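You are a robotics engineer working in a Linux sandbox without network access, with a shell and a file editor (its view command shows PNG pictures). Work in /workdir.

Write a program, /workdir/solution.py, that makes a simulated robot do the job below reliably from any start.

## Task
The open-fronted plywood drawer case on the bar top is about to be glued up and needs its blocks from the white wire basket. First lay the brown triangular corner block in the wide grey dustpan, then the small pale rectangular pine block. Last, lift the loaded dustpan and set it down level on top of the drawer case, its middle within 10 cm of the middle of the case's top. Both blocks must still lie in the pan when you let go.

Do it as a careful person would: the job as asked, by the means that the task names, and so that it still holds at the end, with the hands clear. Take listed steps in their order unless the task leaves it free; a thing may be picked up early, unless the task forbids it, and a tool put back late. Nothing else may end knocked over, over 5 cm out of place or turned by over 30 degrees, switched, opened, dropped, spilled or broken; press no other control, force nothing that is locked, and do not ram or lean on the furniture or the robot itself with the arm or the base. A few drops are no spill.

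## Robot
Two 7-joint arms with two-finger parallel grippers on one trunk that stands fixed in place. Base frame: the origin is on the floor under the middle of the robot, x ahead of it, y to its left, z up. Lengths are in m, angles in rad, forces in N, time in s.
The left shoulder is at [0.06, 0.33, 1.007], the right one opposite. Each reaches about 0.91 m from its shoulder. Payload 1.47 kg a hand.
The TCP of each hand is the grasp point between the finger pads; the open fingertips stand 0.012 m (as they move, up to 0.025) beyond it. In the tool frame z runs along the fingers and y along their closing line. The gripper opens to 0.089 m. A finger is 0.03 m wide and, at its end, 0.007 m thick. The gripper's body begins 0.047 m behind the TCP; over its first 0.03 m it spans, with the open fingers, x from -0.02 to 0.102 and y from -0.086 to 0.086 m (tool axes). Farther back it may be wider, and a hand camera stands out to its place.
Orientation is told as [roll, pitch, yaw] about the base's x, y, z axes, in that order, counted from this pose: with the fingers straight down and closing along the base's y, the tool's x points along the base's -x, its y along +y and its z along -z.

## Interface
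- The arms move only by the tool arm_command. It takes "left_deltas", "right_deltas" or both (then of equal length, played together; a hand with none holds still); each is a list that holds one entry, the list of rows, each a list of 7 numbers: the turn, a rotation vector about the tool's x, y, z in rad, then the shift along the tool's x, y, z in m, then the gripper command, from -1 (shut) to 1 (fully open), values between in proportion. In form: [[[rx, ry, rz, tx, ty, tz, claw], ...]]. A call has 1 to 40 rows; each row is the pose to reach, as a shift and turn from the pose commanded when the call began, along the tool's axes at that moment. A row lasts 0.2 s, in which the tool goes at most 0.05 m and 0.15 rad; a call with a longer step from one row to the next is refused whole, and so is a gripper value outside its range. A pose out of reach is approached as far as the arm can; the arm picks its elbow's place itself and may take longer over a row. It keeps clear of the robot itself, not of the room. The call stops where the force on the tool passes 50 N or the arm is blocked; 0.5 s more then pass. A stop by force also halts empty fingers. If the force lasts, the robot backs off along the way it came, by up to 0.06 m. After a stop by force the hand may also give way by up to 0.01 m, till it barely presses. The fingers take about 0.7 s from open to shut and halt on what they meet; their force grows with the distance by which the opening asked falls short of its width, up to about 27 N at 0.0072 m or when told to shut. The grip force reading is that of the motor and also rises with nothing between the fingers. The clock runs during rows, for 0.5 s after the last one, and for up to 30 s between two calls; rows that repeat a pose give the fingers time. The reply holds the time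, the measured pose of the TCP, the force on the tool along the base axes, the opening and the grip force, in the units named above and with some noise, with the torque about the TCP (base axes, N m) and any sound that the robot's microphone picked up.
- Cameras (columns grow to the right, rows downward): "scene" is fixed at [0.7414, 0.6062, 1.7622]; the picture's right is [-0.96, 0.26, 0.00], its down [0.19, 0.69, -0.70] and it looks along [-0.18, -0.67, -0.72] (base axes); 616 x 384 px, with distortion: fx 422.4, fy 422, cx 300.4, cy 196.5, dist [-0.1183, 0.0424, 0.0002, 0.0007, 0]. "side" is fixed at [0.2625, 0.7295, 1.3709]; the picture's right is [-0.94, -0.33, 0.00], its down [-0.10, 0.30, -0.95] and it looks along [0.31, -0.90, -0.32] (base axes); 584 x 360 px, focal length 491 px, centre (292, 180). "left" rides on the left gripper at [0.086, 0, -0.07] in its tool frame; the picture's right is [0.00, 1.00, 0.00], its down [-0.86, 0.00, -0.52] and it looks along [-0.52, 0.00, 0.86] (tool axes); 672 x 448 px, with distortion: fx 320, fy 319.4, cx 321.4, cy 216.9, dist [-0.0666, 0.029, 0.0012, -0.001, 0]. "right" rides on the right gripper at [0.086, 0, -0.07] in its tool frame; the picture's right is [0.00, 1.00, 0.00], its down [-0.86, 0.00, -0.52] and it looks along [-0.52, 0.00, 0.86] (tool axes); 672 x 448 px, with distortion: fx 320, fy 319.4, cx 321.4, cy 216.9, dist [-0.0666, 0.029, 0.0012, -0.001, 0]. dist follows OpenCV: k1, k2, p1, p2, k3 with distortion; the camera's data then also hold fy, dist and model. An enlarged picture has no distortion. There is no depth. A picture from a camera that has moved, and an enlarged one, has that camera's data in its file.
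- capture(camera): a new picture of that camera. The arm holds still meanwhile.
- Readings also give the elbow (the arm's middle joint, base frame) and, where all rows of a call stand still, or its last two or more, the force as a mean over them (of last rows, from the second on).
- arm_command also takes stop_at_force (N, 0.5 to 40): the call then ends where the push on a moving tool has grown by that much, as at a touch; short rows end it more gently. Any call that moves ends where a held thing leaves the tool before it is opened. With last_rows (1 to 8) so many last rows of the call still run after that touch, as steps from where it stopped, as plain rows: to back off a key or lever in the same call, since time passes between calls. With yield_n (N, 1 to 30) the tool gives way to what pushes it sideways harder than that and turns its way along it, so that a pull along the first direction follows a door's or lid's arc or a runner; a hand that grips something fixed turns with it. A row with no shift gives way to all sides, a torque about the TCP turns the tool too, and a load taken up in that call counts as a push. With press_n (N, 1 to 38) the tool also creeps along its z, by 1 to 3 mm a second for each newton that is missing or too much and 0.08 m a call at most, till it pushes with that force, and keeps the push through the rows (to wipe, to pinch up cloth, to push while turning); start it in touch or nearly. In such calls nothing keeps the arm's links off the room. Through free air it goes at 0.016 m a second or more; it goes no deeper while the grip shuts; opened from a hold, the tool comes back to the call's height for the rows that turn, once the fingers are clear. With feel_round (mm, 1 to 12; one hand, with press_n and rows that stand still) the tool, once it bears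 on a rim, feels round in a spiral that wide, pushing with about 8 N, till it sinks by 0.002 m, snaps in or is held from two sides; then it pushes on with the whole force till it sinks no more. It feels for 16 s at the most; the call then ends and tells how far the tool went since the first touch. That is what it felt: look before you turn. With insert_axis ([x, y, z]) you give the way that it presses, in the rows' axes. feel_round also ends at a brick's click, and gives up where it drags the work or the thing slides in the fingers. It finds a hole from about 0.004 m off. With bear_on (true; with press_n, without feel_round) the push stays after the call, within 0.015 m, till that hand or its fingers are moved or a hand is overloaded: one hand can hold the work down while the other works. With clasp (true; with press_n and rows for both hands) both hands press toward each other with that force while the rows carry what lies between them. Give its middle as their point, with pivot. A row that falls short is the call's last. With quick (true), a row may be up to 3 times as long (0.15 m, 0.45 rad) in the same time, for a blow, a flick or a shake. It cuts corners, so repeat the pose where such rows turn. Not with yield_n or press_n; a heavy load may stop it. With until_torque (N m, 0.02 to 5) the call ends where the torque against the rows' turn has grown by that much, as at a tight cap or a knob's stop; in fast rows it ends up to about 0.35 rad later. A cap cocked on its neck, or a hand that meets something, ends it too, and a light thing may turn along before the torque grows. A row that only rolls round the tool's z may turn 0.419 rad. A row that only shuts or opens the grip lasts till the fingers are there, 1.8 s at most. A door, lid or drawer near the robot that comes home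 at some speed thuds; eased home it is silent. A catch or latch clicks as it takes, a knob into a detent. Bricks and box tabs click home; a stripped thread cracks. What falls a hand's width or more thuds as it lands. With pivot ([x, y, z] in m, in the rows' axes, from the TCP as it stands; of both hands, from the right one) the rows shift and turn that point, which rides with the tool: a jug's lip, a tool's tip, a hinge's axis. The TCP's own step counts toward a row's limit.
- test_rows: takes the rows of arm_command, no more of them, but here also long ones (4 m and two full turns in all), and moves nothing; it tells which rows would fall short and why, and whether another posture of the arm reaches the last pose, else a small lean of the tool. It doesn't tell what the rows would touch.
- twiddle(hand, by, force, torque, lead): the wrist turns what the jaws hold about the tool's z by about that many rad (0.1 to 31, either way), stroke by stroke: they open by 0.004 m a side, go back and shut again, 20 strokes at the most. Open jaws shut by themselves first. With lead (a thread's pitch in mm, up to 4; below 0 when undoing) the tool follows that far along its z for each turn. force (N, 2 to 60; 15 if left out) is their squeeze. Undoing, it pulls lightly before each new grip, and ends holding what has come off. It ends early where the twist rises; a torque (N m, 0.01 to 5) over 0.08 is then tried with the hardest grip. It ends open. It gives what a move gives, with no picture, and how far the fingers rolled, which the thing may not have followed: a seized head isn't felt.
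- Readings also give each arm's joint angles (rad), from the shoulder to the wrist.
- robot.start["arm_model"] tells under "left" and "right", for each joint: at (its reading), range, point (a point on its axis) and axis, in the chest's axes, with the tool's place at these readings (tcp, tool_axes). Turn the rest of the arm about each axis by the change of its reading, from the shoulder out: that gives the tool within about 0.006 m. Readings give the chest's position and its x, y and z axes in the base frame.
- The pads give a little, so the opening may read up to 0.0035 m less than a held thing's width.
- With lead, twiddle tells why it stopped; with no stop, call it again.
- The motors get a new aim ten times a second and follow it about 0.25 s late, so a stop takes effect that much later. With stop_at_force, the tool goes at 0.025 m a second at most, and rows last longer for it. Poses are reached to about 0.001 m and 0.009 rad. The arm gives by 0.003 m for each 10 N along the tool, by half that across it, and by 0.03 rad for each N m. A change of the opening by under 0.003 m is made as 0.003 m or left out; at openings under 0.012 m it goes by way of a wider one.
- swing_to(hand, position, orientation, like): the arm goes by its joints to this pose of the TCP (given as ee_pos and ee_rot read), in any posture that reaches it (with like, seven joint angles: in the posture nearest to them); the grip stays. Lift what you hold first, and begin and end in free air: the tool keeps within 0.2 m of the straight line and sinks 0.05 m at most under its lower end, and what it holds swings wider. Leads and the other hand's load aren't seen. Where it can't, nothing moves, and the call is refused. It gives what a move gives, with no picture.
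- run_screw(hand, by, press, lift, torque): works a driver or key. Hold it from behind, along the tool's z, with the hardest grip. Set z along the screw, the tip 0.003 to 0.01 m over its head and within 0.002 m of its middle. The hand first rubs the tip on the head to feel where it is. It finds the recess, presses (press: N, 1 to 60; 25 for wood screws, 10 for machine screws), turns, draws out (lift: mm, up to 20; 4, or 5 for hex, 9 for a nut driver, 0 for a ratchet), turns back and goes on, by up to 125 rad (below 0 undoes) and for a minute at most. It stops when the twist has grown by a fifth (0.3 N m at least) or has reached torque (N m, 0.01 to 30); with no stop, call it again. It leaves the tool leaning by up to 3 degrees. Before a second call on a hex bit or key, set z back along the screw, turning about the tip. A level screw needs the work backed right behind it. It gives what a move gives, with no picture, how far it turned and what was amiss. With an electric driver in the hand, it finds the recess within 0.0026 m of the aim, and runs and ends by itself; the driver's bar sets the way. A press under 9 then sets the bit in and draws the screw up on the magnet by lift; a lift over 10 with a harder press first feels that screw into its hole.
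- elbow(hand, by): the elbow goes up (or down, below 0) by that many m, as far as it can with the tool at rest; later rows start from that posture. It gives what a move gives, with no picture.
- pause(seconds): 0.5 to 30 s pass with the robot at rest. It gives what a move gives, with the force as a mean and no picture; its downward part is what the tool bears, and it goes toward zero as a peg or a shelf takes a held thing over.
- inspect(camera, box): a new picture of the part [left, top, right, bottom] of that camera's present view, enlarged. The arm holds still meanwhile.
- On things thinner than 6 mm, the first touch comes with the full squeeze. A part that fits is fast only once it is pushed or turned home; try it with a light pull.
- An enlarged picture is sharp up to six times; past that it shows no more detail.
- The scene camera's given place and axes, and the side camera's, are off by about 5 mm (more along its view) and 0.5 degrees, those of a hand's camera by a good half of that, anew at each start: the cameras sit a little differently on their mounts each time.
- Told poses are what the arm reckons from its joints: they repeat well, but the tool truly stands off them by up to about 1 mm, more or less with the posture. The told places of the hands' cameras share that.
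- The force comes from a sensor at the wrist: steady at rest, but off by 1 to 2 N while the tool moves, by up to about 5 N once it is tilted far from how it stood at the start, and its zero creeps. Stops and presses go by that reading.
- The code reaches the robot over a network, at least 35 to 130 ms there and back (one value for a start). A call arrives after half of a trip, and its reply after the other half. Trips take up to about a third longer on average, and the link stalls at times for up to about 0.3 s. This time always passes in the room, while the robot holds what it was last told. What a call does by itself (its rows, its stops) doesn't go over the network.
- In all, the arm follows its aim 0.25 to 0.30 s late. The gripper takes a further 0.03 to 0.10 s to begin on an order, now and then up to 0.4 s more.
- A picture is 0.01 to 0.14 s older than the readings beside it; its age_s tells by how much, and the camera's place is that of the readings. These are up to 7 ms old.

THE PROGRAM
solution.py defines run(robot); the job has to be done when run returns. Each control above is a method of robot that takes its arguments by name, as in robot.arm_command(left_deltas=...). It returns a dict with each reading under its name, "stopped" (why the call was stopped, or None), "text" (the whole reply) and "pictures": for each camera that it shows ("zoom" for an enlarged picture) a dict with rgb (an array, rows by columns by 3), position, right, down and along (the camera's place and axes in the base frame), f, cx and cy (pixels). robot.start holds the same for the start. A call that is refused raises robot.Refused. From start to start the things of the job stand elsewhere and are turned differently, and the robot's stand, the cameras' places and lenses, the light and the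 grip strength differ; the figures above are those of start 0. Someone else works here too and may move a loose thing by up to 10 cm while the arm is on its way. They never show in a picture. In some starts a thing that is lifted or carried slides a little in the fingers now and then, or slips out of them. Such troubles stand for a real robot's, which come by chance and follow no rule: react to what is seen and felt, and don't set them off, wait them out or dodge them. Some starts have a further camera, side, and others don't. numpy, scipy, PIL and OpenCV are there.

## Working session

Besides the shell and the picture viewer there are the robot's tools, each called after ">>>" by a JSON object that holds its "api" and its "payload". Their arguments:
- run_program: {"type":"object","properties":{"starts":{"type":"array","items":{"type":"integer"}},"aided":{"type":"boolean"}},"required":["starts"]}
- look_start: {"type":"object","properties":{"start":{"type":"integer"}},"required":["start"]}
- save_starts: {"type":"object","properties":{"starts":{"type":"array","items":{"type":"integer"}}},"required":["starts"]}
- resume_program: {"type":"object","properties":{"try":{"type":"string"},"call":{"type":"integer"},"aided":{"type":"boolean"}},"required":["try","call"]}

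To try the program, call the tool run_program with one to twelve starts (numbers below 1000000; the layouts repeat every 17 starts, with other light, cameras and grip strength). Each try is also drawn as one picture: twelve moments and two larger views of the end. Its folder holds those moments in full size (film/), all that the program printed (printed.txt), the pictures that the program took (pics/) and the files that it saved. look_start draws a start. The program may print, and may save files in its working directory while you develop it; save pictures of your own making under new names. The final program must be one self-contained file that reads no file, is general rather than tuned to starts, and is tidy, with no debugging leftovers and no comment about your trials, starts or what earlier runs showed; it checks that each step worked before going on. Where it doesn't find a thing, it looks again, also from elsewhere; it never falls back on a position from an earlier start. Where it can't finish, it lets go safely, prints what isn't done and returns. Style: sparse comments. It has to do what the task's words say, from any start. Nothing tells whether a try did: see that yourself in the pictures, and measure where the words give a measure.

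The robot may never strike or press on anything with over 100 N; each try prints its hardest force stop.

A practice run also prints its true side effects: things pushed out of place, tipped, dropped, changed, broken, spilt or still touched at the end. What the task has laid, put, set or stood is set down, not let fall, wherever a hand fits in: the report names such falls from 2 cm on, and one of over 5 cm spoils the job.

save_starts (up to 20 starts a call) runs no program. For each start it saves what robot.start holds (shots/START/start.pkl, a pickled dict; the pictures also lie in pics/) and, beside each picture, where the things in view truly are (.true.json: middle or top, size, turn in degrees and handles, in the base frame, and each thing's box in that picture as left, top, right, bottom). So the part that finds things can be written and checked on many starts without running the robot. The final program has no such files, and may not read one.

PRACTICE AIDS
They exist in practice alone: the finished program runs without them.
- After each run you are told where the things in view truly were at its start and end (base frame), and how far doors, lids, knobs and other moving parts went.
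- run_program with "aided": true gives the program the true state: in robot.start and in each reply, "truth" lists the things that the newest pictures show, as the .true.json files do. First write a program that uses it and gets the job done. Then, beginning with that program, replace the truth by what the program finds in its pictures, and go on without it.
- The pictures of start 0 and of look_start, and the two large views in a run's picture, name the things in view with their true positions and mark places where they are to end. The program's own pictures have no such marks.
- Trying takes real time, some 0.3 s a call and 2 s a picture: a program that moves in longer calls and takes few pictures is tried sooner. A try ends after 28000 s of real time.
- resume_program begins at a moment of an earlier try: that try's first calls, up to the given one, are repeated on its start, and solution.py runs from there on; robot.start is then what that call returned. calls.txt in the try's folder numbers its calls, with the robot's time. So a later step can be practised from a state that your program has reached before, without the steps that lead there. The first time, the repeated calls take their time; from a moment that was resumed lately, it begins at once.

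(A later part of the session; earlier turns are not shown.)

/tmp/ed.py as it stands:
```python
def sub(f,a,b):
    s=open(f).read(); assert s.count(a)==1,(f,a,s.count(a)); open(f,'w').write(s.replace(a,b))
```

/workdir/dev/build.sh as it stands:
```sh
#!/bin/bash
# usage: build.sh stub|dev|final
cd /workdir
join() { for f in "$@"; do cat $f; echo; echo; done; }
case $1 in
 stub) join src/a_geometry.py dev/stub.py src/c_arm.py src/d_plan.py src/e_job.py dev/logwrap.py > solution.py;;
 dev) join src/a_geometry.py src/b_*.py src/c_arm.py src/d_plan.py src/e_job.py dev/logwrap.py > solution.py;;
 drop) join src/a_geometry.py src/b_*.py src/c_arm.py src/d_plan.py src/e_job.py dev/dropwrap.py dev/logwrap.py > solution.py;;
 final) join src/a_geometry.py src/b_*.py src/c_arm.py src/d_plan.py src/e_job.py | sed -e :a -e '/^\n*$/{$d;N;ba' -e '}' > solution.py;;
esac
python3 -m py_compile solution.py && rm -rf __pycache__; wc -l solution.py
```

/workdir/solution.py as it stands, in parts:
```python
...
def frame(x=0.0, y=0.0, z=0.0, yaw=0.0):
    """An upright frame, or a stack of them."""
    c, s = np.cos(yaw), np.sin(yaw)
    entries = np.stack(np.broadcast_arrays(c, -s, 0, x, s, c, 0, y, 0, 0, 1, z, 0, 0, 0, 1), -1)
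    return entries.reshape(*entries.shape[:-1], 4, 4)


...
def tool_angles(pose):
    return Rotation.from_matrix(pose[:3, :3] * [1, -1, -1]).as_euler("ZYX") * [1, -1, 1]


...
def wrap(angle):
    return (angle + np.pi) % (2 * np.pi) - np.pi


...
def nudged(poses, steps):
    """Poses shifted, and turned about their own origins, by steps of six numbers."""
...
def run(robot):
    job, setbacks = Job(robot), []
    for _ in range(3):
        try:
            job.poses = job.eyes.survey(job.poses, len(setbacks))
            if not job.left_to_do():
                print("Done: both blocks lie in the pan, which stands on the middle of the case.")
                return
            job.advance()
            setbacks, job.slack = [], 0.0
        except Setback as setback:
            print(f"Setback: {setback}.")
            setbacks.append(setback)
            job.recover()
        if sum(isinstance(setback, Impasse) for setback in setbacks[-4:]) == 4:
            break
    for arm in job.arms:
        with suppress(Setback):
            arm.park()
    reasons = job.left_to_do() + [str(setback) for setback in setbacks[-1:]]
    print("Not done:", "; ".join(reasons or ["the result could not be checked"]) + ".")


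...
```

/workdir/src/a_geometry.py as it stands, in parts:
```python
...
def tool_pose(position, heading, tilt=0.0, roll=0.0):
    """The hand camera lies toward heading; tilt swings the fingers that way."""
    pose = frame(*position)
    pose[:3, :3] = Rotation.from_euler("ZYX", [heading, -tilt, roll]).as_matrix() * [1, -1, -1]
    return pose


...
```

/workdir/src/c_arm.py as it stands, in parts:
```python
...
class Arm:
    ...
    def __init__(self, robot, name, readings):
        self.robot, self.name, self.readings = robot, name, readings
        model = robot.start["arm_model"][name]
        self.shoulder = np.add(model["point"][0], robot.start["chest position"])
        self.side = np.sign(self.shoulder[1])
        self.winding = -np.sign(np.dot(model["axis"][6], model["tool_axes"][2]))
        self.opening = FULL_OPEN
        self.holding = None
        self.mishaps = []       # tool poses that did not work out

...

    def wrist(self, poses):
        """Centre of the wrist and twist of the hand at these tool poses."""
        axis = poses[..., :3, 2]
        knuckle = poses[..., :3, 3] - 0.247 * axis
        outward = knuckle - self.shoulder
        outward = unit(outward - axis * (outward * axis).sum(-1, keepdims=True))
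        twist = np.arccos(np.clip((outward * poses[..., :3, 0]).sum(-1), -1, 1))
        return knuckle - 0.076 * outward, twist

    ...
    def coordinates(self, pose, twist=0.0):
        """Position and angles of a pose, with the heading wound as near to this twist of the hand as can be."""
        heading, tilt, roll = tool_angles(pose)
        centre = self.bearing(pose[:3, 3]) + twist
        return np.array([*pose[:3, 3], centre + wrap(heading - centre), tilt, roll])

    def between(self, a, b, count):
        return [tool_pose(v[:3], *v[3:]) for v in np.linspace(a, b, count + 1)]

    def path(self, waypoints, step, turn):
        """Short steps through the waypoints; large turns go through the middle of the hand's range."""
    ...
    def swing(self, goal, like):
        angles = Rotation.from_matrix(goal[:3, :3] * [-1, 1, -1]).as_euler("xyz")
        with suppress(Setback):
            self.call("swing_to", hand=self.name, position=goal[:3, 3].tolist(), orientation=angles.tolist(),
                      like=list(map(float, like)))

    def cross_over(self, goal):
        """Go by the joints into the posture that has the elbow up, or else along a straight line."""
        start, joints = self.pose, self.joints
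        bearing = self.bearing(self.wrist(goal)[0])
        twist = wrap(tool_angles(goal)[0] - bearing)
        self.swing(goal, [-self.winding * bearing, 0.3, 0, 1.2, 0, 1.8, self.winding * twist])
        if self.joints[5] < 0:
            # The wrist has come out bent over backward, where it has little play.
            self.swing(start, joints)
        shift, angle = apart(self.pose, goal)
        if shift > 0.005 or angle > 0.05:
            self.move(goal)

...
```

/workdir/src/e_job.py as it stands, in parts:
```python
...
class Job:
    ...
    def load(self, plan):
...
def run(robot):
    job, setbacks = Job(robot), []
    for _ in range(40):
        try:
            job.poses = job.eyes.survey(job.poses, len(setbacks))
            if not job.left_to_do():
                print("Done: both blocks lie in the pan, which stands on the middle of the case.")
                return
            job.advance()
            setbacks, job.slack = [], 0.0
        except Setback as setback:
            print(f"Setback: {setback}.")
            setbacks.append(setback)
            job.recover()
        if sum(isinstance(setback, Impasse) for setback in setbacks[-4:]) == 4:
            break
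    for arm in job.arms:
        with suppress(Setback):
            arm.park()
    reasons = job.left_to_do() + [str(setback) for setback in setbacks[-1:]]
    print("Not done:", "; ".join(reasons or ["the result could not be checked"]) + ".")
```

```bash
cd /workdir; cat > dev/fk.py <<'E'
import pickle,numpy as np,sys
sys.path.insert(0,'/workdir/dev')
from scipy.spatial.transform import Rotation as R
from scipy.optimize import least_squares
def fk(m,q,chest,links=False):
    T=np.eye(4); pts=[]
    for a,p,ax,v in zip(m['at'],m['point'],m['axis'],q):
        S=np.eye(4); S[:3,:3]=R.from_rotvec(np.array(ax)*(v-a)).as_matrix(); S[:3,3]=p-S[:3,:3]@p
        pts.append(T[:3,:3]@p+T[:3,3]+chest); T=T@S
    E=np.eye(4); E[:3,:3]=np.array(m['tool_axes']).T; E[:3,3]=m['tcp']
    T=T@E; T[:3,3]+=chest
    return (T,np.array(pts)) if links else T
def ik(m,goal,like,chest):
    def f(q):
        T=fk(m,q,chest); return np.r_[(T[:3,3]-goal[:3,3])*30,R.from_matrix(T[:3,:3]@goal[:3,:3].T).as_rotvec()*10,0.05*(q-like)]
    r=np.array(m['range']); return least_squares(f,np.clip(like,r[:,0]+.01,r[:,1]-.01),bounds=r.T).x
if __name__=='__main__':
  import final_034 as S
  for n in (102,103,0,2,3,4,5,6,7,8,9,10,12,13,14,15,16,45,1):
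    s=pickle.load(open(f'/workdir/shots/{n}/start.pkl','rb'))
    for h,sd in (('left',1),('right',-1)):
        m=s['arm_model'][h]; q0=np.array(s[h+'_joint angles']); c=np.array(s['chest position'])
        goal=S.tool_pose((0.45,sd*.26,1.41),0,1.0)
        q1=ik(m,goal,np.array([0.2*sd,0.3,0,1.2,0,1.8,0.2*sd]),c)
        P=np.array([fk(m,q0+(q1-q0)*t,c)[:3,3] for t in np.linspace(0,1,21)])
        d=P[-1]-P[0]; t=np.clip((P-P[0])@d/(d@d),0,1); dev=np.linalg.norm(P-P[0]-t[:,None]*d,axis=1).max()
        print(n,h,np.round(P[0],2),np.round(q0,1),np.round(q1,1),'dev %.2f sink %.2f'%(dev,min(P[0,2],P[-1,2])-P[:,2].min()))
E
python dev/fk.py; python -c "
import pickle;s=pickle.load(open('/workdir/shots/102/start.pkl','rb'));print(s['arm_model']['right'])"
```

```text
102 left [0.46 0.07 1.2 ] [ 0.4  0.1  0.3  1.2 -0.   1.8 -2.5] [ 0.2 -0.6  0.1  1.8 -0.2  1.   0.3] dev 0.03 sink 0.00
102 right [ 0.27 -0.18  1.32] [ 1.  -0.3 -0.2  1.3 -0.1  2.2 -2.4] [-0.1 -0.7  0.2  1.8  0.1  1.   0.1] dev 0.03 sink 0.00
103 left [ 0.32 -0.03  1.2 ] [ 0.9 -0.   0.1  1.4  0.   1.8 -2.2] [ 0.2 -0.6  0.1  1.8 -0.2  1.   0.3] dev 0.05 sink 0.00
103 right [ 0.23 -0.32  1.32] [ 1.1 -0.7 -0.3  1.4 -0.3  2.4 -2.5] [-0.1 -0.7  0.2  1.8  0.1  1.   0.1] dev 0.04 sink 0.00
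0 left [0.38 0.09 1.2 ] [ 0.7 -0.2 -0.   1.6 -0.   1.8 -2.5] [ 0.2 -0.6  0.1  1.8 -0.2  1.   0.3] dev 0.04 sink 0.00
0 right [ 0.3  -0.25  1.27] [ 1.3 -0.6 -0.5  1.6 -0.3  2.1 -2.4] [-0.1 -0.7  0.2  1.8  0.1  1.   0.1] dev 0.02 sink 0.00
2 left [0.34 0.2  1.24] [ 1.3 -0.5 -0.5  1.6 -0.2  2.  -2.4] [ 0.2 -0.6  0.1  1.8 -0.2  1.   0.3] dev 0.02 sink 0.00
2 right [ 0.33 -0.33  1.24] [-1.  -0.7  0.5  1.7  0.3  2.   2.7] [-0.1 -0.7  0.2  1.8  0.1  1.   0.1] dev 0.03 sink 0.00
3 left [0.32 0.34 1.24] [-1.2 -0.7  0.5  1.7  0.4  2.1  2.5] [ 0.2 -0.6  0.1  1.8 -0.2  1.   0.3] dev 0.04 sink 0.00
3 right [ 0.39 -0.03  1.2 ] [ 0.6 -0.   0.1  1.4  0.   1.8 -2.4] [-0.1 -0.7  0.2  1.8  0.1  1.   0.1] dev 0.04 sink 0.00
4 left [0.28 0.27 1.29] [ 1.  -0.6 -0.3  1.5 -0.2  2.2 -2.5] [ 0.2 -0.6  0.1  1.8 -0.2  1.   0.3] dev 0.02 sink 0.00
4 right [0.32 0.01 1.2 ] [ 0.8 -0.1  0.1  1.5  0.   1.8 -2.2] [-0.1 -0.7  0.2  1.8  0.1  1.   0.1] dev 0.05 sink 0.00
5 left [0.3  0.12 1.29] [ 0.6 -0.3  0.1  1.4  0.   2.1 -2.5] [ 0.2 -0.6  0.1  1.8 -0.2  1.   0.3] dev 0.04 sink 0.00
5 right [ 0.33 -0.33  1.23] [-1.2 -0.7  0.5  1.7  0.4  2.1  2.6] [-0.1 -0.7  0.2  1.8  0.1  1.   0.1] dev 0.03 sink 0.00
6 left [0.31 0.08 1.28] [ 0.7 -0.2  0.   1.3  0.   2.  -2.4] [ 0.2 -0.6  0.1  1.8 -0.2  1.   0.3] dev 0.04 sink 0.00
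6 right [ 0.33 -0.33  1.23] [ 1.1 -0.7 -0.5  1.7 -0.4  2.  -2.6] [-0.1 -0.7  0.2  1.8  0.1  1.   0.1] dev 0.02 sink 0.00
7 left [0.36 0.16 1.23] [ 1.2 -0.4 -0.5  1.6 -0.2  1.9 -2.4] [ 0.2 -0.6  0.1  1.8 -0.2  1.   0.3] dev 0.03 sink 0.00
7 right [ 0.43 -0.33  1.23] [ 1.7 -0.7 -0.9  1.4 -0.6  2.1 -2.5] [-0.1 -0.7  0.2  1.8  0.1  1.   0.1] dev 0.06 sink 0.00
8 left [0.36 0.15 1.23] [ 1.2 -0.3 -0.5  1.5 -0.2  1.9 -2.4] [ 0.2 -0.6  0.1  1.8 -0.2  1.   0.3] dev 0.03 sink 0.00
8 right [ 0.43 -0.33  1.23] [ 1.7 -0.7 -0.9  1.4 -0.6  2.1 -2.5] [-0.1 -0.7  0.2  1.8  0.1  1.   0.1] dev 0.06 sink 0.00
9 left [0.3  0.1  1.28] [ 0.6 -0.2  0.1  1.3  0.   2.  -2.4] [ 0.2 -0.6  0.1  1.8 -0.2  1.   0.3] dev 0.04 sink 0.00
9 right [ 0.27 -0.17  1.29] [ 0.9 -0.4 -0.2  1.4 -0.1  2.1 -2.4] [-0.1 -0.7  0.2  1.8  0.1  1.   0.1] dev 0.03 sink 0.00
10 left [0.39 0.06 1.22] [ 0.6 -0.1  0.1  1.4  0.   1.8 -2.5] [ 0.2 -0.6  0.1  1.8 -0.2  1.   0.3] dev 0.04 sink 0.00
10 right [ 0.25 -0.2   1.32] [ 1.  -0.4 -0.2  1.3 -0.1  2.2 -2.4] [-0.1 -0.7  0.2  1.8  0.1  1.   0.1] dev 0.04 sink 0.00
12 left [0.2  0.25 1.32] [ 1.  -0.6 -0.2  1.4 -0.1  2.3 -2.4] [ 0.2 -0.6  0.1  1.8 -0.2  1.   0.3] dev 0.04 sink 0.00
12 right [ 0.32 -0.    1.2 ] [ 0.8 -0.1  0.1  1.5  0.   1.8 -2.2] [-0.1 -0.7  0.2  1.8  0.1  1.   0.1] dev 0.05 sink 0.00
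13 left [0.31 0.1  1.25] [ 0.7 -0.3  0.1  1.5  0.   1.9 -2.4] [ 0.2 -0.6  0.1  1.8 -0.2  1.   0.3] dev 0.04 sink 0.00
13 right [ 0.28 -0.16  1.32] [ 0.9 -0.3 -0.1  1.3 -0.1  2.2 -2.4] [-0.1 -0.7  0.2  1.8  0.1  1.   0.1] dev 0.03 sink 0.00
14 left [0.38 0.11 1.22] [ 0.7 -0.2 -0.1  1.5 -0.   1.8 -2.5] [ 0.2 -0.6  0.1  1.8 -0.2  1.   0.3] dev 0.03 sink 0.00
14 right [ 0.32 -0.22  1.24] [ 1.2 -0.6 -0.5  1.7 -0.3  2.  -2.4] [-0.1 -0.7  0.2  1.8  0.1  1.   0.1] dev 0.01 sink 0.00
15 left [ 0.32 -0.05  1.2 ] [ 0.9  0.   0.1  1.3 -0.   1.8 -2.2] [ 0.2 -0.6  0.1  1.8 -0.2  1.   0.3] dev 0.06 sink 0.00
15 right [ 0.27 -0.29  1.29] [ 1.1 -0.7 -0.4  1.5 -0.3  2.2 -2.5] [-0.1 -0.7  0.2  1.8  0.1  1.   0.1] dev 0.03 sink 0.00
16 left [0.37 0.14 1.23] [ 0.9 -0.3 -0.3  1.5 -0.1  1.9 -2.5] [ 0.2 -0.6  0.1  1.8 -0.2  1.   0.3] dev 0.03 sink 0.00
16 right [ 0.33 -0.33  1.23] [-0.9 -0.7  0.5  1.7  0.3  2.   2.7] [-0.1 -0.7  0.2  1.8  0.1  1.   0.1] dev 0.03 sink 0.00
45 left [0.31 0.08 1.28] [ 0.7 -0.2  0.1  1.3  0.   2.  -2.4] [ 0.2 -0.6  0.1  1.8 -0.2  1.   0.3] dev 0.04 sink 0.00
45 right [ 0.33 -0.33  1.23] [-0.9 -0.6  0.4  1.7  0.3  2.   2.7] [-0.1 -0.7  0.2  1.8  0.1  1.   0.1] dev 0.03 sink 0.00
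1 left [ 0.39 -0.06  1.25] [ 0.8  0.5  0.2  0.4 -0.1  2.2 -2.2] [ 0.2 -0.6  0.1  1.8 -0.2  1.   0.3] dev 0.06 sink 0.00
1 right [ 0.26 -0.29  1.25] [ 1.1 -0.8 -0.3  1.8 -0.3  2.1 -2.4] [-0.1 -0.7  0.2  1.8  0.1  1.   0.1] dev 0.03 sink 0.00
{'at': [0.98314, -0.3475, -0.19722, 1.25978, -0.08447, 2.22146, -2.39616], 'range': [[-3.05433, 3.05433], [-2.02458, 2.05949], [-3.05433, 3.05433], [-0.05236, 3.15905], [-3.05433, 3.05433], [-1.65806, 3.10669], [-3.05433, 3.05433]], 'point': [[0.06, -0.33, 0.0], [0.06, -0.33, 0.0], [0.0047, -0.4131, 0.2755], [0.0401, -0.3785, 0.293], [0.2102, -0.23, 0.5619], [0.2102, -0.23, 0.5619], [0.266, -0.1784, 0.4649]], 'axis': [[0.0, 0.0, 1.0], [-0.8322, 0.5544, 0.0], [-0.1889, -0.2835, 0.9402], [-0.7139, 0.697, 0.0668], [0.5842, 0.5403, 0.6057], [-0.6788, 0.7343, -0.0003], [0.0002, -0.0003, -1.0]], 'slides': [False, False, False, False, False, False, False], 'tcp': [0.2661, -0.1784, 0.3151], 'tool_axes': [[-1.0, -0.0008, -0.0002], [-0.0008, 1.0, -0.0003], [0.0002, -0.0003, -1.0]]}
```

```bash
cd /workdir; cp -r src dev/src_038; cat dev/ed.py; python - <<'E'
import sys; sys.path.insert(0,'dev')
from ed import sub
f='src/c_arm.py'
sub(f,'''        model = robot.start["arm_model"][name]
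        self.shoulder = np.add(model["point"][0], robot.start["chest position"])
''','''        self.model = model = robot.start["arm_model"][name]
        self.chest = frame(*robot.start["chest position"])
        self.shoulder = self.chest[:3, 3] + model["point"][0]
''')
sub(f,'''    def wrist(self, poses):''','''    def reckon(self, joints):
        """The tool pose at these joint angles."""
        model, chain, tool = self.model, self.chest, frame(*self.model["tcp"])
        for point, axis, turn in zip(np.array(model["point"]), model["axis"], np.subtract(joints, model["at"])):
            chain = chain @ nudged(frame(*point), np.append(np.zeros(3), turn * np.array(axis))) @ frame(*-point)
        tool[:3, :3] = np.transpose(model["tool_axes"])
        return chain @ tool

    def wrist(self, poses):''')
sub(f,'''        start, joints = self.pose, self.joints
        bearing = self.bearing(self.wrist(goal)[0])
        twist = wrap(tool_angles(goal)[0] - bearing)
        self.swing(goal, [-self.winding * bearing, 0.3, 0, 1.2, 0, 1.8, self.winding * twist])
        if self.joints[5] < 0:
            # The wrist has come out bent over backward, where it has little play.
            self.swing(start, joints)
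''','''        start, end = self.coordinates(self.pose, self.twist), self.coordinates(goal)
        # After a large turn in one go the wrist may come out bent over backward, where it has little play.
        for pose in [*map(self.eased, self.between(start, end, int(abs(end[3] - start[3]) / 1.3) + 1)[1:-1]), goal]:
            before, bearing = self.joints, self.bearing(self.wrist(pose)[0])
            twist = wrap(tool_angles(pose)[0] - bearing)
            self.swing(pose, [-self.winding * bearing, 0.3, 0, 1.2, 0, 1.8, self.winding * twist])
            if self.joints[5] < 0:
                for joints in np.linspace(self.joints, before, 9)[1:]:
                    self.swing(self.reckon(joints), joints)
                break
''')
E
dev/build.sh dev
python - <<'E'
import sys,pickle,numpy as np
sys.path.insert(0,'/workdir'); sys.path.insert(0,'/workdir/dev')
import solution as S, fk
s=pickle.load(open('/workdir/shots/102/start.pkl','rb'))
class Rb: start=s
a=S.Arm(Rb,'right',dict(s))
q1=np.array([-0.7,0.2,1.6,0.7,2.3,-1.5,-2.7]); q0=np.array(a.joints)
print(np.round(a.reckon(q0)-a.pose,4))
for q in np.linspace(q1,q0,9): print(np.round(q,1),np.round(a.reckon(q)[:3,3],3),np.round(a.reckon(q)[:3,2],2))
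E
sed -i 's/for _ in range(40):/for _ in range(1):/; s/^            job.advance()/            pass/; s|/ 1.3) + 1)\[1:-1\]|/ 13) + 1)[1:-1]|' solution.py; rm -rf __pycache__
```

```text
def sub(f,a,b):
    s=open(f).read(); assert s.count(a)==1,(f,a,s.count(a)); open(f,'w').write(s.replace(a,b))
1403 solution.py
[[ 0.     -0.001  -0.0008 -0.    ]
 [-0.001  -0.     -0.001   0.0005]
 [ 0.0008 -0.001   0.     -0.0001]
 [ 0.      0.      0.      0.    ]]
[-0.7  0.2  1.6  0.7  2.3 -1.5 -2.7] [ 0.462 -0.264  1.415] [ 0.86  0.03 -0.51]
[-0.5  0.1  1.4  0.8  2.  -1.  -2.7] [ 0.523 -0.235  1.527] [ 1.   -0.02 -0.  ]
[-0.3  0.1  1.2  0.8  1.7 -0.6 -2.6] [ 0.506 -0.163  1.655] [0.87 0.16 0.46]
[-0.1 -0.   0.9  0.9  1.4 -0.1 -2.6] [ 0.428 -0.053  1.732] [0.58 0.52 0.63]
[ 0.1 -0.1  0.7  1.   1.1  0.4 -2.5] [0.339 0.054 1.719] [0.31 0.85 0.42]
[ 0.4 -0.1  0.5  1.   0.8  0.8 -2.5] [0.283 0.109 1.628] [ 0.18  0.98 -0.03]
[ 0.6 -0.2  0.3  1.1  0.5  1.3 -2.5] [0.27  0.082 1.505] [ 0.18  0.83 -0.52]
[ 0.8 -0.3  0.   1.2  0.2  1.8 -2.4] [ 0.277 -0.025  1.393] [ 0.16  0.46 -0.87]
[ 1.  -0.3 -0.2  1.3 -0.1  2.2 -2.4] [ 0.266 -0.178  1.322] [-0. -0. -1.]
```

>>> {"api": "run_program", "payload": {"starts": [102,103], "aided": true}}

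```text
start 102: the program ran to its end; ended at 50 s after 20 calls; force stops 0; side effects: none; picture: runs/041_start102/film.png
truly, at the start (base frame, m): corner block middle [0.55, 0.09, 0.92], turned -90.0 degrees; dustpan middle [0.523, -0.42, 0.927], turned 74.0 degrees; pine block middle [0.55, 0.23, 0.91], turned 0.0 degrees; plywood drawer case middle [0.867, -0.101, 0.965], turned 93.0 degrees; freezer basket middle [0.55, 0.16, 0.98], turned 0.0 degrees; heavy program button middle [0.4, -0.058, 0.815], slid to -0.0 (shut 0.0, open 0.002); normal program button middle [0.4, -0.081, 0.815], slid to -0.0 (shut 0.0, open 0.002); eco program button middle [0.4, -0.105, 0.815], slid to -0.0 (shut 0.0, open 0.002); glass program button middle [0.4, -0.128, 0.815], slid to -0.0 (shut 0.0, open 0.002); rapid program button middle [0.4, -0.152, 0.815], slid to -0.0 (shut 0.0, open 0.002); tape hook middle [0.583, 0.388, 0.917], slid to -0.0 (shut 0.0, open 0.6)
truly, at the end (base frame, m): corner block middle [0.55, 0.09, 0.92], turned -90.0 degrees; dustpan middle [0.523, -0.42, 0.927], turned 74.0 degrees; pine block middle [0.55, 0.23, 0.91], turned 0.0 degrees; plywood drawer case middle [0.867, -0.101, 0.965], turned 93.0 degrees
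truly, parts that move: heavy program button slides from 0 (shut) to 2 (open) mm: -0 at the start, -0 to -0 on the way, -0 at the end; normal program button slides from 0 (shut) to 2 (open) mm: -0 at the start, -0 to -0 on the way, -0 at the end; eco program button slides from 0 (shut) to 2 (open) mm: -0 at the start, -0 to -0 on the way, -0 at the end; glass program button slides from 0 (shut) to 2 (open) mm: -0 at the start, -0 to -0 on the way, -0 at the end; rapid program button slides from 0 (shut) to 2 (open) mm: -0 at the start, -0 to -0 on the way, -0 at the end; tape hook slides from 0 (shut) to 600 (open) mm: -0 at the start, -0 to -0 on the way, -0 at the end
[20] Not done: the corner block is not in the pan; the pine block is not in the pan; the pan has not been set on the middle of the case.

start 103: the program ran to its end; ended at 43 s after 20 calls; force stops 0; side effects: none; picture: runs/041_start103/film.png
truly, at the start (base frame, m): corner block middle [0.4, -0.06, 0.92], turned -90.0 degrees; dustpan middle [0.417, -0.456, 0.927], turned -80.0 degrees; pine block middle [0.4, 0.08, 0.91], turned 0.0 degrees; plywood drawer case middle [0.815, -0.454, 0.965], turned -93.0 degrees; freezer basket middle [0.4, 0.01, 0.98], turned 0.0 degrees; tape hook middle [0.433, 0.238, 0.917], slid to -0.0 (shut 0.0, open 0.6); tape measure lock middle [0.48, 0.234, 0.917], slid to 0.0 (shut 0.0, open 0.013); heavy program button middle [0.25, -0.208, 0.815], slid to -0.0 (shut 0.0, open 0.002); normal program button middle [0.25, -0.232, 0.815], slid to -0.0 (shut 0.0, open 0.002); tape measure middle [0.468, 0.281, 0.917], turned -90.0 degrees; eco program button middle [0.25, -0.255, 0.815], slid to -0.0 (shut 0.0, open 0.002)
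truly, at the end (base frame, m): corner block middle [0.4, -0.06, 0.92], turned -90.0 degrees; dustpan middle [0.417, -0.456, 0.927], turned -80.0 degrees; pine block middle [0.4, 0.08, 0.91], turned 0.0 degrees; plywood drawer case middle [0.815, -0.454, 0.965], turned -93.0 degrees
truly, parts that move: tape hook slides from 0 (shut) to 600 (open) mm: -0 at the start, -0 to -0 on the way, -0 at the end; tape measure lock slides from 0 (shut) to 13 (open) mm: 0 at the start, 0 to 0 on the way, 0 at the end; heavy program button slides from 0 (shut) to 2 (open) mm: -0 at the start, -0 to -0 on the way, -0 at the end; normal program button slides from 0 (shut) to 2 (open) mm: -0 at the start, -0 to -0 on the way, -0 at the end; eco program button slides from 0 (shut) to 2 (open) mm: -0 at the start, -0 to -0 on the way, -0 at the end; started screw slides from 0 (shut) to 16 (open) mm: 0.1 at the start, 0.1 to 0.1 on the way, 0.1 at the end
[20] Not done: the corner block is not in the pan; the pine block is not in the pan; the pan has not been set on the middle of the case.
```

```bash
cd /workdir; cut -c1-200 runs/041_start102/log.txt;  cut -c1-200 runs/041_start103/log.txt | head -16
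```

```text
1 swing_to left n0 sfNone t4.0 p[0.4499, 0.2605, 1.41] r[   0.   57. -180.] q[0.3, -0.6, -0.0, 1.8, -0.3, 1.0, 0.3] e1.27 gap0.0887 F[-0.2, -0.6, 0.1] T[0.04, -0.01, 0.07]  
2 swing_to right n0 sfNone t9.8 p[0.4495, -0.2598, 1.4108] r[ -0.  57. 180.] q[-0.6, 0.2, 1.5, 0.7, 2.3, -1.5, -2.7] e1.29 gap0.0887 F[0.1, 0.0, 0.3] T[0.01, 0.11, -0.01]  
3 swing_to right n0 sfNone t11.2 p[0.5113, -0.2344, 1.5244] r[  83.   81. -100.] q[-0.5, 0.1, 1.4, 0.8, 2.0, -1.1, -2.7] e1.30 gap0.0887 F[0.8, 0.7, -0.3] T[0.01, 0.02, -0.08]  
4 swing_to right n0 sfNone t12.6 p[0.4954, -0.1688, 1.6571] r[138.  53. -39.] q[-0.2, 0.1, 1.1, 0.8, 1.7, -0.6, -2.6] e1.30 gap0.0887 F[-0.1, 0.8, 0.7] T[0.05, 0.11, -0.09]  
5 swing_to right n0 sfNone t13.9 p[0.4213, -0.0629, 1.7372] r[133.  21. -32.] q[-0.2, -0.0, 1.0, 0.9, 1.4, -0.1, -2.6] e1.30 gap0.0887 F[0.1, 0.1, -0.4] T[0.03, 0.0, -0.01]  
6 swing_to right n0 sfNone t15.4 p[0.3331, 0.0444, 1.7283] r[117.  -6. -24.] q[0.2, -0.1, 0.6, 1.0, 1.1, 0.3, -2.5] e1.30 gap0.0887 F[-0.1, 0.1, 0.0] T[0.0, 0.03, -0.03]  
7 swing_to right n0 sfNone t16.8 p[0.2803, 0.1021, 1.6381] r[ 90. -22. -11.] q[0.4, -0.2, 0.4, 1.1, 0.8, 0.8, -2.5] e1.30 gap0.0887 F[-0.5, 0.2, 0.2] T[-0.03, 0.04, -0.1]  
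8 swing_to right n0 sfNone t18.2 p[0.2705, 0.0782, 1.512] r[ 57. -24.   3.] q[0.6, -0.2, 0.2, 1.1, 0.5, 1.3, -2.5] e1.30 gap0.0887 F[0.1, -0.1, 0.3] T[-0.04, 0.04, -0.01]  
9 swing_to right n0 sfNone t19.6 p[0.2776, -0.0259, 1.3963] r[ 26. -15.   7.] q[0.8, -0.3, 0.0, 1.2, 0.2, 1.7, -2.4] e1.30 gap0.0887 F[-0.1, 0.3, 0.3] T[-0.06, 0.01, -0.03]  
10 swing_to right n0 sfNone t20.9 p[0.2662, -0.1781, 1.3219] r[ 0.  0. -0.] q[1.0, -0.3, -0.2, 1.3, -0.1, 2.2, -2.4] e1.30 gap0.0887 F[0.2, 0.2, 0.2] T[-0.03, 0.03, 0.0]  
11 arm_command right n23 sfNone t26.3 p[0.4168, -0.2449, 1.3938] r[   0.   47. -147.] q[0.3, -0.6, -0.1, 1.7, 0.3, 1.3, -0.4] e1.28 gap0.0887 F[-0.1, 0.3, 0.0] T[-0.02, 0.04, -0.05]  
12 arm_command right n5 sfNone t27.9 p[0.4507, -0.2597, 1.4104] r[ -0.  57. 180.] q[-0.1, -0.7, 0.2, 1.8, 0.0, 1.0, 0.1] e1.27 gap0.0887 F[0.0, -0.1, 0.6] T[0.03, 0.12, 0.0]  
13 capture left
14 capture right
15 arm_command left n4 sfNone t29.9 p[0.4293, 0.2599, 1.36] r[ -0.  32. 180.] q[0.4, -0.4, -0.0, 1.5, -0.2, 1.6, 0.3] e1.29 gap0.0887 F[-0.3, -0.2, -0.1] T[0.03, -0.05, 0.01]  
16 arm_command right n4 sfNone t31.5 p[0.4301, -0.2605, 1.3596] r[   0.   31. -180.] q[-0.1, -0.4, 0.2, 1.5, 0.0, 1.5, 0.1] e1.29 gap0.0887 F[-0.1, 0.2, -0.1] T[-0.02, 0.01, -0.02]  
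17 capture left
18 capture right
  ? 1 find drawer case v4 q0.48 s3.60 at [0.866, -0.099, 0.965] yaw93 st0 lean0 err -1,+2,-0 +0.3deg 0.9s
  ? 2 find basket v4 q0.80 s3.01 at [0.551, 0.161, 0.972] yaw-0 st0 lean0 err +1,+1,+0 -0.2deg 1.7s
  ? 3 find dustpan v4 q0.46 s2.98 at [0.541, -0.357, 0.918] yaw74 st0 lean0 err +1,+3,+0 +0.3deg 2.0s
  ? 4 find corner block v4 q0.58 s3.59 at [0.533, 0.106, 0.92] yaw-90 st0 lean0 err +0,-1,+0 -0.2deg 1.4s
  ? 5 find pine block v4 q0.54 s4.20 at [0.548, 0.23, 0.91] yaw0 st0 lean0 err -2,+0,+0 +0.3deg 8.0s
19 swing_to left n0 sfNone t47.8 p[0.4199, 0.5598, 1.3794] r[  0.  57. 146.] q[-0.2, -0.1, -0.8, 1.3, 0.9, 1.8, -1.3] e1.30 gap0.0887 F[-0.5, -0.4, 0.1] T[0.04, -0.04, 0.08]  
20 swing_to right n0 sfNone t50.2 p[0.4195, -0.5606, 1.3799] r[  -0.   57. -146.] q[-0.2, -0.1, -0.8, 1.3, 1.0, 1.8, -1.3] e1.30 gap0.0887 F[0.1, 0.3, 0.2] T[-0.02, 0.08, -0.04]  
### Not done: the corner block is not in the pan; the pine block is not in the pan; the pan has not been set on the middle of the case.
1 swing_to left n0 sfNone t3.6 p[0.4499, 0.2604, 1.4107] r[   0.   57. -180.] q[0.3, -0.6, -0.0, 1.8, -0.3, 1.0, 0.3] e1.27 gap0.0888 F[0.4, 0.2, 0.2] T[-0.02, 0.05, -0.02]  
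2 swing_to right n0 sfNone t9.9 p[0.4503, -0.2606, 1.4105] r[  0.  57. 180.] q[-0.6, 0.2, 1.6, 0.7, 2.3, -1.6, -2.7] e1.29 gap0.0888 F[0.0, 2.6, -0.7] T[-0.2, -0.08, -0.33]  
3 swing_to right n0 sfNone t11.3 p[0.4976, -0.22, 1.5396] r[ 98.  77. -85.] q[-0.4, 0.1, 1.4, 0.8, 1.9, -1.1, -2.7] e1.30 gap0.0888 F[0.4, 3.2, -1.4] T[-0.01, -0.21, -0.47]  
4 swing_to right n0 sfNone t12.6 p[0.4489, -0.1369, 1.6831] r[137.  44. -41.] q[-0.4, -0.0, 1.3, 0.9, 1.6, -0.6, -2.7] e1.30 gap0.0888 F[0.0, 1.8, -1.1] T[0.16, -0.2, -0.22]  
5 swing_to right n0 sfNone t14.1 p[0.3392, -0.0276, 1.7579] r[132.   9. -33.] q[0.1, -0.1, 0.8, 1.0, 1.3, -0.1, -2.6] e1.30 gap0.0888 F[1.8, 0.3, -1.4] T[0.15, -0.28, 0.14]  
6 swing_to right n0 sfNone t15.5 p[0.2378, 0.0588, 1.7327] r[114. -19. -25.] q[0.3, -0.2, 0.6, 1.1, 1.0, 0.4, -2.6] e1.30 gap0.0888 F[2.2, -1.0, -1.3] T[0.12, -0.17, 0.31]  
7 swing_to right n0 sfNone t16.8 p[0.1972, 0.0739, 1.6375] r[ 85. -36. -11.] q[0.5, -0.3, 0.4, 1.1, 0.7, 0.9, -2.6] e1.30 gap0.0888 F[1.3, -1.2, -0.4] T[0.06, 0.0, 0.22]  
8 swing_to right n0 sfNone t18.2 p[0.2123, 0.0001, 1.5195] r[ 49. -35.   4.] q[0.7, -0.5, 0.2, 1.2, 0.4, 1.4, -2.5] e1.29 gap0.0888 F[0.6, -0.3, -0.2] T[0.04, 0.05, 0.07]  
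9 swing_to right n0 sfNone t19.6 p[0.2359, -0.1449, 1.4071] r[ 22. -21.   8.] q[0.9, -0.6, -0.1, 1.3, 0.1, 1.9, -2.5] e1.28 gap0.0888 F[0.5, 0.4, 0.0] T[-0.04, 0.08, 0.01]  
10 swing_to right n0 sfNone t20.9 p[0.2287, -0.3176, 1.3171] r[ 0. -0. -0.] q[1.1, -0.7, -0.3, 1.4, -0.3, 2.4, -2.5] e1.27 gap0.0888 F[-0.1, -0.1, -0.3] T[0.02, -0.02, 0.01]  
11 arm_command right n23 sfNone t26.1 p[0.4107, -0.2696, 1.3931] r[   0.   47. -147.] q[0.2, -0.6, -0.2, 1.7, 0.3, 1.4, -0.5] e1.28 gap0.0888 F[0.2, 1.2, -0.4] T[-0.11, -0.01, -0.11]  
12 arm_command right n5 sfNone t27.8 p[0.4502, -0.2606, 1.4096] r[ -0.  57. 180.] q[-0.1, -0.7, 0.2, 1.8, 0.0, 1.0, 0.1] e1.27 gap0.0888 F[0.2, 2.4, -0.5] T[-0.21, -0.04, -0.33]  
13 capture left
14 capture right
15 arm_command right n4 sfNone t29.6 p[0.4295, -0.2598, 1.3604] r[   0.   32. -180.] q[-0.1, -0.4, 0.2, 1.5, 0.0, 1.5, 0.1] e1.29 gap0.0888 F[0.0, 1.5, -0.2] T[-0.19, -0.01, -0.15]  
16 arm_command left n4 sfNone t31.0 p[0.4288, 0.2597, 1.3605] r[ -0.  32. 180.] q[0.3, -0.4, -0.0, 1.5, -0.2, 1.6, 0.3] e1.30 gap0.0888 F[0.2, 0.1, 0.3] T[-0.01, 0.05, 0.0]  
```

```bash
cd /workdir; dev/build.sh dev; cat src/d_plan.py
```

```text
1403 solution.py
# ---------------------------------------------------------------- planning

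@dataclass
class Grip:
    name: str
    pose: np.ndarray        # the tool in the frame of the thing
    width: float
    opening: float
    cost: float = 0.0
    side: int = 0           # side of the pan's handle on which the back wall is pinched


@dataclass
class Plan:
    cost: float
    arm: Arm
    grip: Grip
    goal: np.ndarray        # where the thing goes
    side: int = 0           # side of the pan that is meant for the heavy block


def cheapest(plans):
    return min((p for p in plans if p and np.isfinite(p.cost)), key=lambda p: p.cost, default=None)


def best_few(costs, count):
    return np.argsort(costs)[:min(np.isfinite(costs).sum(), count)]


def tight(room, least, ample):
    return np.where(room < least, np.inf, 100 * np.maximum(ample - room, 0))


def yaw_apart(a, b):
    return abs(wrap(yaw_of(a) - yaw_of(b)))


def corners_in(poses, name, holder):
    return moved(np.linalg.inv(poses[holder]) @ poses[name], CORNERS[name])


def within(poses, name, holder):
    return bool(outside(OUTLINE[holder], corners_in(poses, name, holder).mean(0)) < 0)


def lies_in_pan(poses, name, limit=PAN_LIP + 0.01):
    return within(poses, name, PAN) and corners_in(poses, name, PAN)[:, 0].max() < limit


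def load_of(poses):
    return [name for name in BLOCKS if within(poses, name, PAN)]


def with_moved(poses, name, goal):
    """The poses after a thing has gone to the goal; the pan takes its load along."""
    shift = goal @ np.linalg.inv(poses[name])
    return {**poses, **{rider: shift @ poses[rider] for rider in [name] + load_of(poses) * (name == PAN)}}


def lead_in(name, tools):
    """Where the hand waits before it closes in on a thing, and where it goes after letting go."""
    return tools @ frame(z=-0.06) if name == PAN else raised(tools, 0.06)


def hover_height(poses, name):
    if within(poses, name, BASKET):
        return BAR + BASKET_TOP + 0.045
    return moved(poses[name], CORNERS[name])[:, 2].max() + 0.12


@cache
def block_grips(name, stance):
    corners = moved(STANCES[name][stance], CORNERS[name])
    _, width, height = np.ptp(corners, axis=0)
    if (name, stance) == (CORNER, 0):
        # One pad lies on the long side and the other on the right-angled edge.
        width, direction, places = 0.0707, -np.pi / 4, [(-0.0083, -0.0083)]
    else:
        direction, places = 0, [(x, 0) for x in np.linspace(-0.04, 0.04, 17) if name == PINE or abs(x) < 0.011]
    lowest = max(0.003, height - 0.058)
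    grips = []
    for place, flip, tilt, lift, play in product(places, (0, np.pi), np.radians(np.arange(-30, 41, 5)),
                                                 np.arange(lowest, height - 0.015, 0.018)[:2], (0.022, 0.012)):
        z = lift + fingertip(width) * np.cos(tilt) + 0.015 * abs(np.sin(tilt))
        pose = np.linalg.inv(STANCES[name][stance]) @ tool_pose((*place, z), direction + flip, tilt)
        cost = 15 * abs(place[0]) + 2.5 * abs(tilt) + 80 * (lift - lowest) + 100 * (0.022 - play)
        grips.append(Grip(name, pose, width, min(width + play, FULL_OPEN), cost))
    return grips


def rated_grips(arm, poses, name):
    """The grips for a block as it lies, what each costs this arm, and the room that it leaves around the hand."""
    grips = block_grips(name, stance_of(name, poses[name]))
    tools = poses[name] @ np.array([grip.pose for grip in grips])
    openings = np.array([grip.opening for grip in grips])
    costs = [grip.cost for grip in grips] + arm.strain(tools, at_height(tools, hover_height(poses, name)))
    others = solids(poses, set(poses) - {name})
    floor = [(box(-2, 2, -2, 2), moved(poses[name], CORNERS[name])[:, 2].min())]
    rooms = np.full(len(grips), -1.0)
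    for opening in set(openings):
        these = (openings == opening) & np.isfinite(costs)
        these[these] = arm.room(tools[these], opening, floor) > -0.001
        rooms[these] = arm.room(tools[these], opening, others)
    return grips, costs, rooms


def grip_room(arms, poses, name):
    """The most room that any grip for a block leaves; below 0, none fits."""
    return max(rated_grips(arm, poses, name)[2].max() for arm in arms)


def spots_in_pan(poses, name, side):
    """Places for a block (pan frame) and their costs; the heavy block goes to the given side."""
    stance = STANCES[name][stance_of(name, poses[name])]
    x, y, yaw = grid(np.arange(0.01, 0.125, 0.01), np.arange(-0.1, 0.101, 0.01), np.radians(np.arange(0, 360, 15))).T
    spots = frame(x, y, PAN_FLOOR, yaw)
    rim = moved(spots, along_edges(footprint(name, stance), 0.01))
    # The strip along the lip is raised: it keeps a block in, but one that lies on it slides off.
    fits = outside(box(-0.012, PAN_STRIP - 0.01, 0.014 - PAN_SIDE, PAN_SIDE - 0.014), rim).max(1) < 0
    costs = 8 * x + tight(PAN_STRIP - rim[..., 0].max(1), 0, 0.02)
    if name == CORNER:
        fits &= side * y > 0.015
        costs += 10 * abs(side * y - 0.055) + 100 * np.maximum((-side * rim[..., 1]).max(1) - 0.02, 0)
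    for other in set(load_of(poses)) - {name}:
        gaps = outside(footprint(other, np.linalg.inv(poses[PAN]) @ poses[other]), rim).min(1)
        costs += tight(gaps, 0.007, 0.014)
    return spots[fits] @ stance, costs[fits]


def plan_lay(arm, poses, grip, spots):
    """The best place in the pan for a block that is held with this grip."""
    goals, costs = poses[PAN] @ spots[0], spots[1]
    tools = goals @ grip.pose
    costs = costs + arm.strain(tools, raised(tools, 0.075))
    best = best_few(costs, 400)
    if not len(best):
        return None
    others = solids(poses, set(poses) - {grip.name})
    costs = costs[best] + tight(arm.room(tools[best], grip.opening, others), 0.005, 0.014)
    return cheapest([Plan(costs.min(), arm, grip, goals[best[costs.argmin()]])])


def plan_load(arms, poses, name, side):
    """The best arm, grip and place for bringing a block into the pan."""
    spots = spots_in_pan(poses, name, side)
    plans = []
    for arm in arms:
        grips, costs, rooms = rated_grips(arm, poses, name)
        costs += 2 * tight(rooms, 0, 0.015) + 6 * tight(rooms, 0, 0.005)
        for i in best_few(costs, 30):
            plan = plan_lay(arm, poses, grips[i], spots)
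            plans.append(plan and replace(plan, cost=plan.cost + costs[i], side=side))
    return cheapest(plans)


def plan_drag(arms, poses, name):
    """Draw a block, with the shut fingers on its top, to where there is more room to grip it."""
    pose, others = poses[name], solids(poses, set(poses) - {name})
    corners = moved(pose, CORNERS[name])
    top = corners[corners[:, 2] > corners[:, 2].max() - 0.01].mean(0)
    rim = np.insert(along_edges(footprint(name, pose), 0.005), 2, corners[:, 2].min() + 0.005, axis=1)
    leanings = np.radians(grid(np.arange(0, 360, 15), (-30, -15, 0, 15, 30), np.arange(-42, 43, 6)))
    tools = np.array([tool_pose(top, *leaning) for leaning in leanings])
    # The lowest edge of the fingertips goes over the middle of the top, or the block would tip.
    tools = tools @ frame(*(np.sign(tools[:, 2, :2].round(3)) * [0.015, 0.007]).T, -fingertip(0))
    room_now, plans = grip_room(arms, poses, name), []
    starts = [4 * abs(leanings[:, 1:]).sum(1) + 2 * tight(arm.room(tools, 0.0, others), 0.002, 0.012)
              + arm.strain(tools, at_height(tools, hover_height(poses, name))) for arm in arms]
    # A block on a narrow side rocks back unless it is drawn far enough to fall flat.
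    lengths = np.maximum([0.012, 0.025, 0.04, 0.06, 0.1], np.ptp(corners[:, 2]) * (stance_of(name, pose) > 0))
    for length, angle in grid(np.unique(lengths), np.radians(np.arange(0, 360, 30))):
        way = frame(*np.outer([np.cos(angle), np.sin(angle)], length * np.linspace(0, 1, 5)))
        gaps = clearance(moved(way, rim), 0, others)
        if gaps.min() < min(gaps[0], 0.005) - 0.001:
            continue
        # The block lags behind the fingertips and may go only three quarters of the way.
        room = min(grip_room(arms, with_moved(poses, name, shift @ pose), name) for shift in way[3:])
        for arm, costs in zip(arms, starts) if room > room_now + 0.002 else []:
            ends = way[-1] @ tools
            costs = (costs + 20 * length + 5 * tight(room, -1, 0.015) + arm.strain(ends)
                     + 2 * tight(arm.room(ends, 0.0, others), 0.002, 0.012))
            grip = Grip(name, np.linalg.inv(pose) @ tools[costs.argmin()], 0.0, 0.0)
            plans.append(Plan(costs.min(), arm, grip, way[-1] @ pose))
    return cheapest(plans)


def wall_grip(side, tilt):
    """The pads lie flat on the pan's back wall, leaning in under the handle."""
    z = 0.007 + fingertip(0) * np.cos(tilt) + 0.015 * np.sin(tilt)
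    y = HANDLE_RADIUS + 0.021 / np.cos(tilt) + (z + HANDLE_RADIUS - HANDLE_AXIS) * np.tan(tilt)
    return Grip(PAN, tool_pose((PAN_BACK + 0.0015, side * y, z), -side * np.pi / 2, tilt), 0.003, 0.028, 1.0, side)


# A plain pinch lets the pan swing down; in this grip the fingertips bear on the back wall and the palm on the handle.
BY_HANDLE = [Grip(PAN, tool_pose((PAN_BACK - 0.025, 0, 0.04), 0, np.pi / 4), 2 * HANDLE_RADIUS, 0.04)]
ANY_GRIP = BY_HANDLE + [wall_grip(side, np.radians(tilt)) for side in (-1, 1) for tilt in range(10, 41, 5)]


def pan_rim(step):
    return np.vstack([along_edges(OUTLINE[PAN], step), along_edges(HANDLE, step)])


def carry_height(poses, goal):
    """Height for the pan's underside that clears whatever lies on its way, even if it sags in the fingers."""
    start = poses[PAN]
    yaws = yaw_of(start) + np.linspace(0, wrap(yaw_of(goal) - yaw_of(start)), 12)
    swept = moved(frame(*np.linspace(start[:3, 3], goal[:3, 3], 12).T, yaws), pan_rim(0.02))
    height = max(start[2, 3], goal[2, 3]) + 0.07
    for name, top in ((CASE, CASE_HEIGHT + SCREW_HEIGHT), (BASKET, BASKET_TOP)):
        if outside(moved(poses[name], OUTLINE[name]), swept).min() < 0.025:
            height = max(height, BAR + top + 0.05)
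    return height


def plan_set_down(arm, poses, grip, goals, costs):
    """The best of the goals for the pan when it is held with this grip."""
    tool, ends = poses[PAN] @ grip.pose, goals @ grip.pose
    costs = (costs + tight(arm.room(ends, grip.opening, solids(poses, [BASKET, CASE])), 0.004, 0.004)
             + arm.strain(ends, raised(ends, 0.075), lead_in(PAN, ends)) + 0.3 * yaw_apart(ends, tool))
    for i in best_few(costs, 5):
        height = carry_height(poses, goals[i]) + grip.pose[2, 3]
        way = arm.between(*(arm.coordinates(at_height(pose, height)) for pose in (tool, ends[i])), 6)
        if np.isfinite(arm.strain(*way)):
            return Plan(costs[i], arm, grip, goals[i])
    return None


def plan_carry(arms, poses, grips, goals, goal_costs):
    """The best arm, grip and goal for carrying the pan."""
    load = load_of(poses)
    heavy_side = np.sign(corners_in(poses, CORNER, PAN)[:, 1].mean()) if CORNER in load else 0
    beside = solids(poses, [BASKET] if within(poses, PAN, CASE) else [BASKET, CASE])
    plans = []
    for arm, grip in product(arms, grips):
        tool = poses[PAN] @ grip.pose
        tools = np.array([tool, lead_in(PAN, tool)])
        room = min(arm.room(tools, grip.opening, beside).min() - 0.008,
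                   arm.room(tool, grip.opening, solids(poses, load)) + 0.01)
        cost = grip.cost + tight(room, 0.002, 0.015) + arm.strain(*tools)
        if np.isfinite(cost) and grip.side * heavy_side >= 0:
            plans.append(plan_set_down(arm, poses, grip, goals, goal_costs + cost))
    return cheapest(plans)


def spots_on_case(case):
    """Places for the pan on the case, near the middle and clear of the screws and the wall, and their costs."""
    x, y, yaw = grid(np.linspace(-0.03, 0.03, 5), np.linspace(-0.04, 0.04, 9), np.radians(np.arange(0, 360, 10))).T
    spots = frame(x, y, CASE_HEIGHT, yaw) @ frame(x=-0.04)
    body = moved(spots, OUTLINE[PAN])
    off_middle = np.linalg.norm([spots[:, :2, 3], body.mean(1)], axis=-1).max(0)
    rearmost = (np.sign(case[0, 1]) * body[..., 1]).max(1)
    fits = (off_middle < 0.072) & (abs(body[..., 0]).max(1) < 0.16) & (rearmost < 0.117)
    return case @ spots[fits], (30 * np.hypot(x, y) + abs(np.sin(2 * yaw)))[fits]


def plan_rest(arms, poses, blocks, grips):
    """The first step of the best way to load the blocks and deliver the pan, if there is a way."""
    if blocks and within(poses, PAN, CASE):
        return None
    # A block that has yet to be dragged free is left out of the reckoning.
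    blocks = [name for name in blocks if within(poses, name, PAN) or grip_room(arms, poses, name) >= 0]
    options = []
    for side in (-1, 1) if CORNER in blocks else (0,):
        steps, future = [], dict(poses)
        for name in blocks:
            steps.append(plan_load(arms, future, name, side))
            if not steps[-1]:
                break
            future[name] = steps[-1].goal
        else:
            steps.append(plan_carry(arms, future, grips, *spots_on_case(poses[CASE])))
        if all(steps):
            options.append(replace(steps[0], cost=sum(step.cost for step in steps)))
    return cheapest(options)


def spots_on_bar(arms, poses, blocks, clutter):
    """Bare places for the pan, the handiest first and no two alike."""
    pan = poses[PAN]
    x, y, turn = grid(np.arange(0.3, 0.75, 0.02), np.arange(-0.4, 0.41, 0.02), np.radians(np.arange(-120, 121, 15))).T
    spots = frame(x, pan[1, 3] + y, BAR, yaw_of(pan) + turn)
    body = moved(spots, OUTLINE[PAN])
    costs = np.linalg.norm(spots[:, :2, 3] - pan[:2, 3], axis=1) + 0.1 * abs(turn)
    for name in blocks:
        able = [arm for arm in arms if grip_room([arm], poses, name) >= 0] or arms
        distance = np.min([np.linalg.norm(body.mean(1) - arm.shoulder[:2], axis=1) for arm in able], axis=0)
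        costs += 2 * np.maximum(distance - 0.62, 0)
    # The bar is taken to begin just before the nearest thing that stands on it.
    front = min(footprint(name, poses[name])[:, 0].min() for name in (BASKET, PAN))
    costs[body[..., 0].min(1) < front - 0.025] = np.inf
    clutter = clutter[clutter[:, 0] > front]
    rim = moved(spots, pan_rim(0.03))
    for name in set(poses) - {PAN, *load_of(poses)}:
        costs[outside(footprint(name, poses[name]), rim).min(1) < (0.05 if name == BASKET else 0.03)] = np.inf
    for i in best_few(costs, len(costs)):
        if (np.isfinite(costs[i]) and (outside(body[i], clutter) > 0).all()
                and (outside(moved(spots[i], HANDLE), clutter) > 0.02).all()):
            costs[(np.hypot(x - x[i], y - y[i]) < 0.05) & (abs(turn - turn[i]) < 0.3)] = np.inf
            yield spots[i]


def plan_shift(arms, poses, blocks, grips, clutter):
    """Move the pan to a spot on the bar from which the rest of the job is well in reach."""
    on_case, plans = spots_on_case(poses[CASE]), []
    for spot in islice(spots_on_bar(arms, poses, blocks, clutter), 80):
        future = with_moved(poses, PAN, spot)
        plan = plan_carry(arms, poses, grips if load_of(poses) else ANY_GRIP, spot[None], 0.0)
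        if plan and plan_carry(arms, future, grips, *on_case) and (rest := plan_rest(arms, future, blocks, grips)):
            plans.append(replace(plan, cost=plan.cost + rest.cost))
        if len(plans) == 4:
            break
    return cheapest(plans)
```

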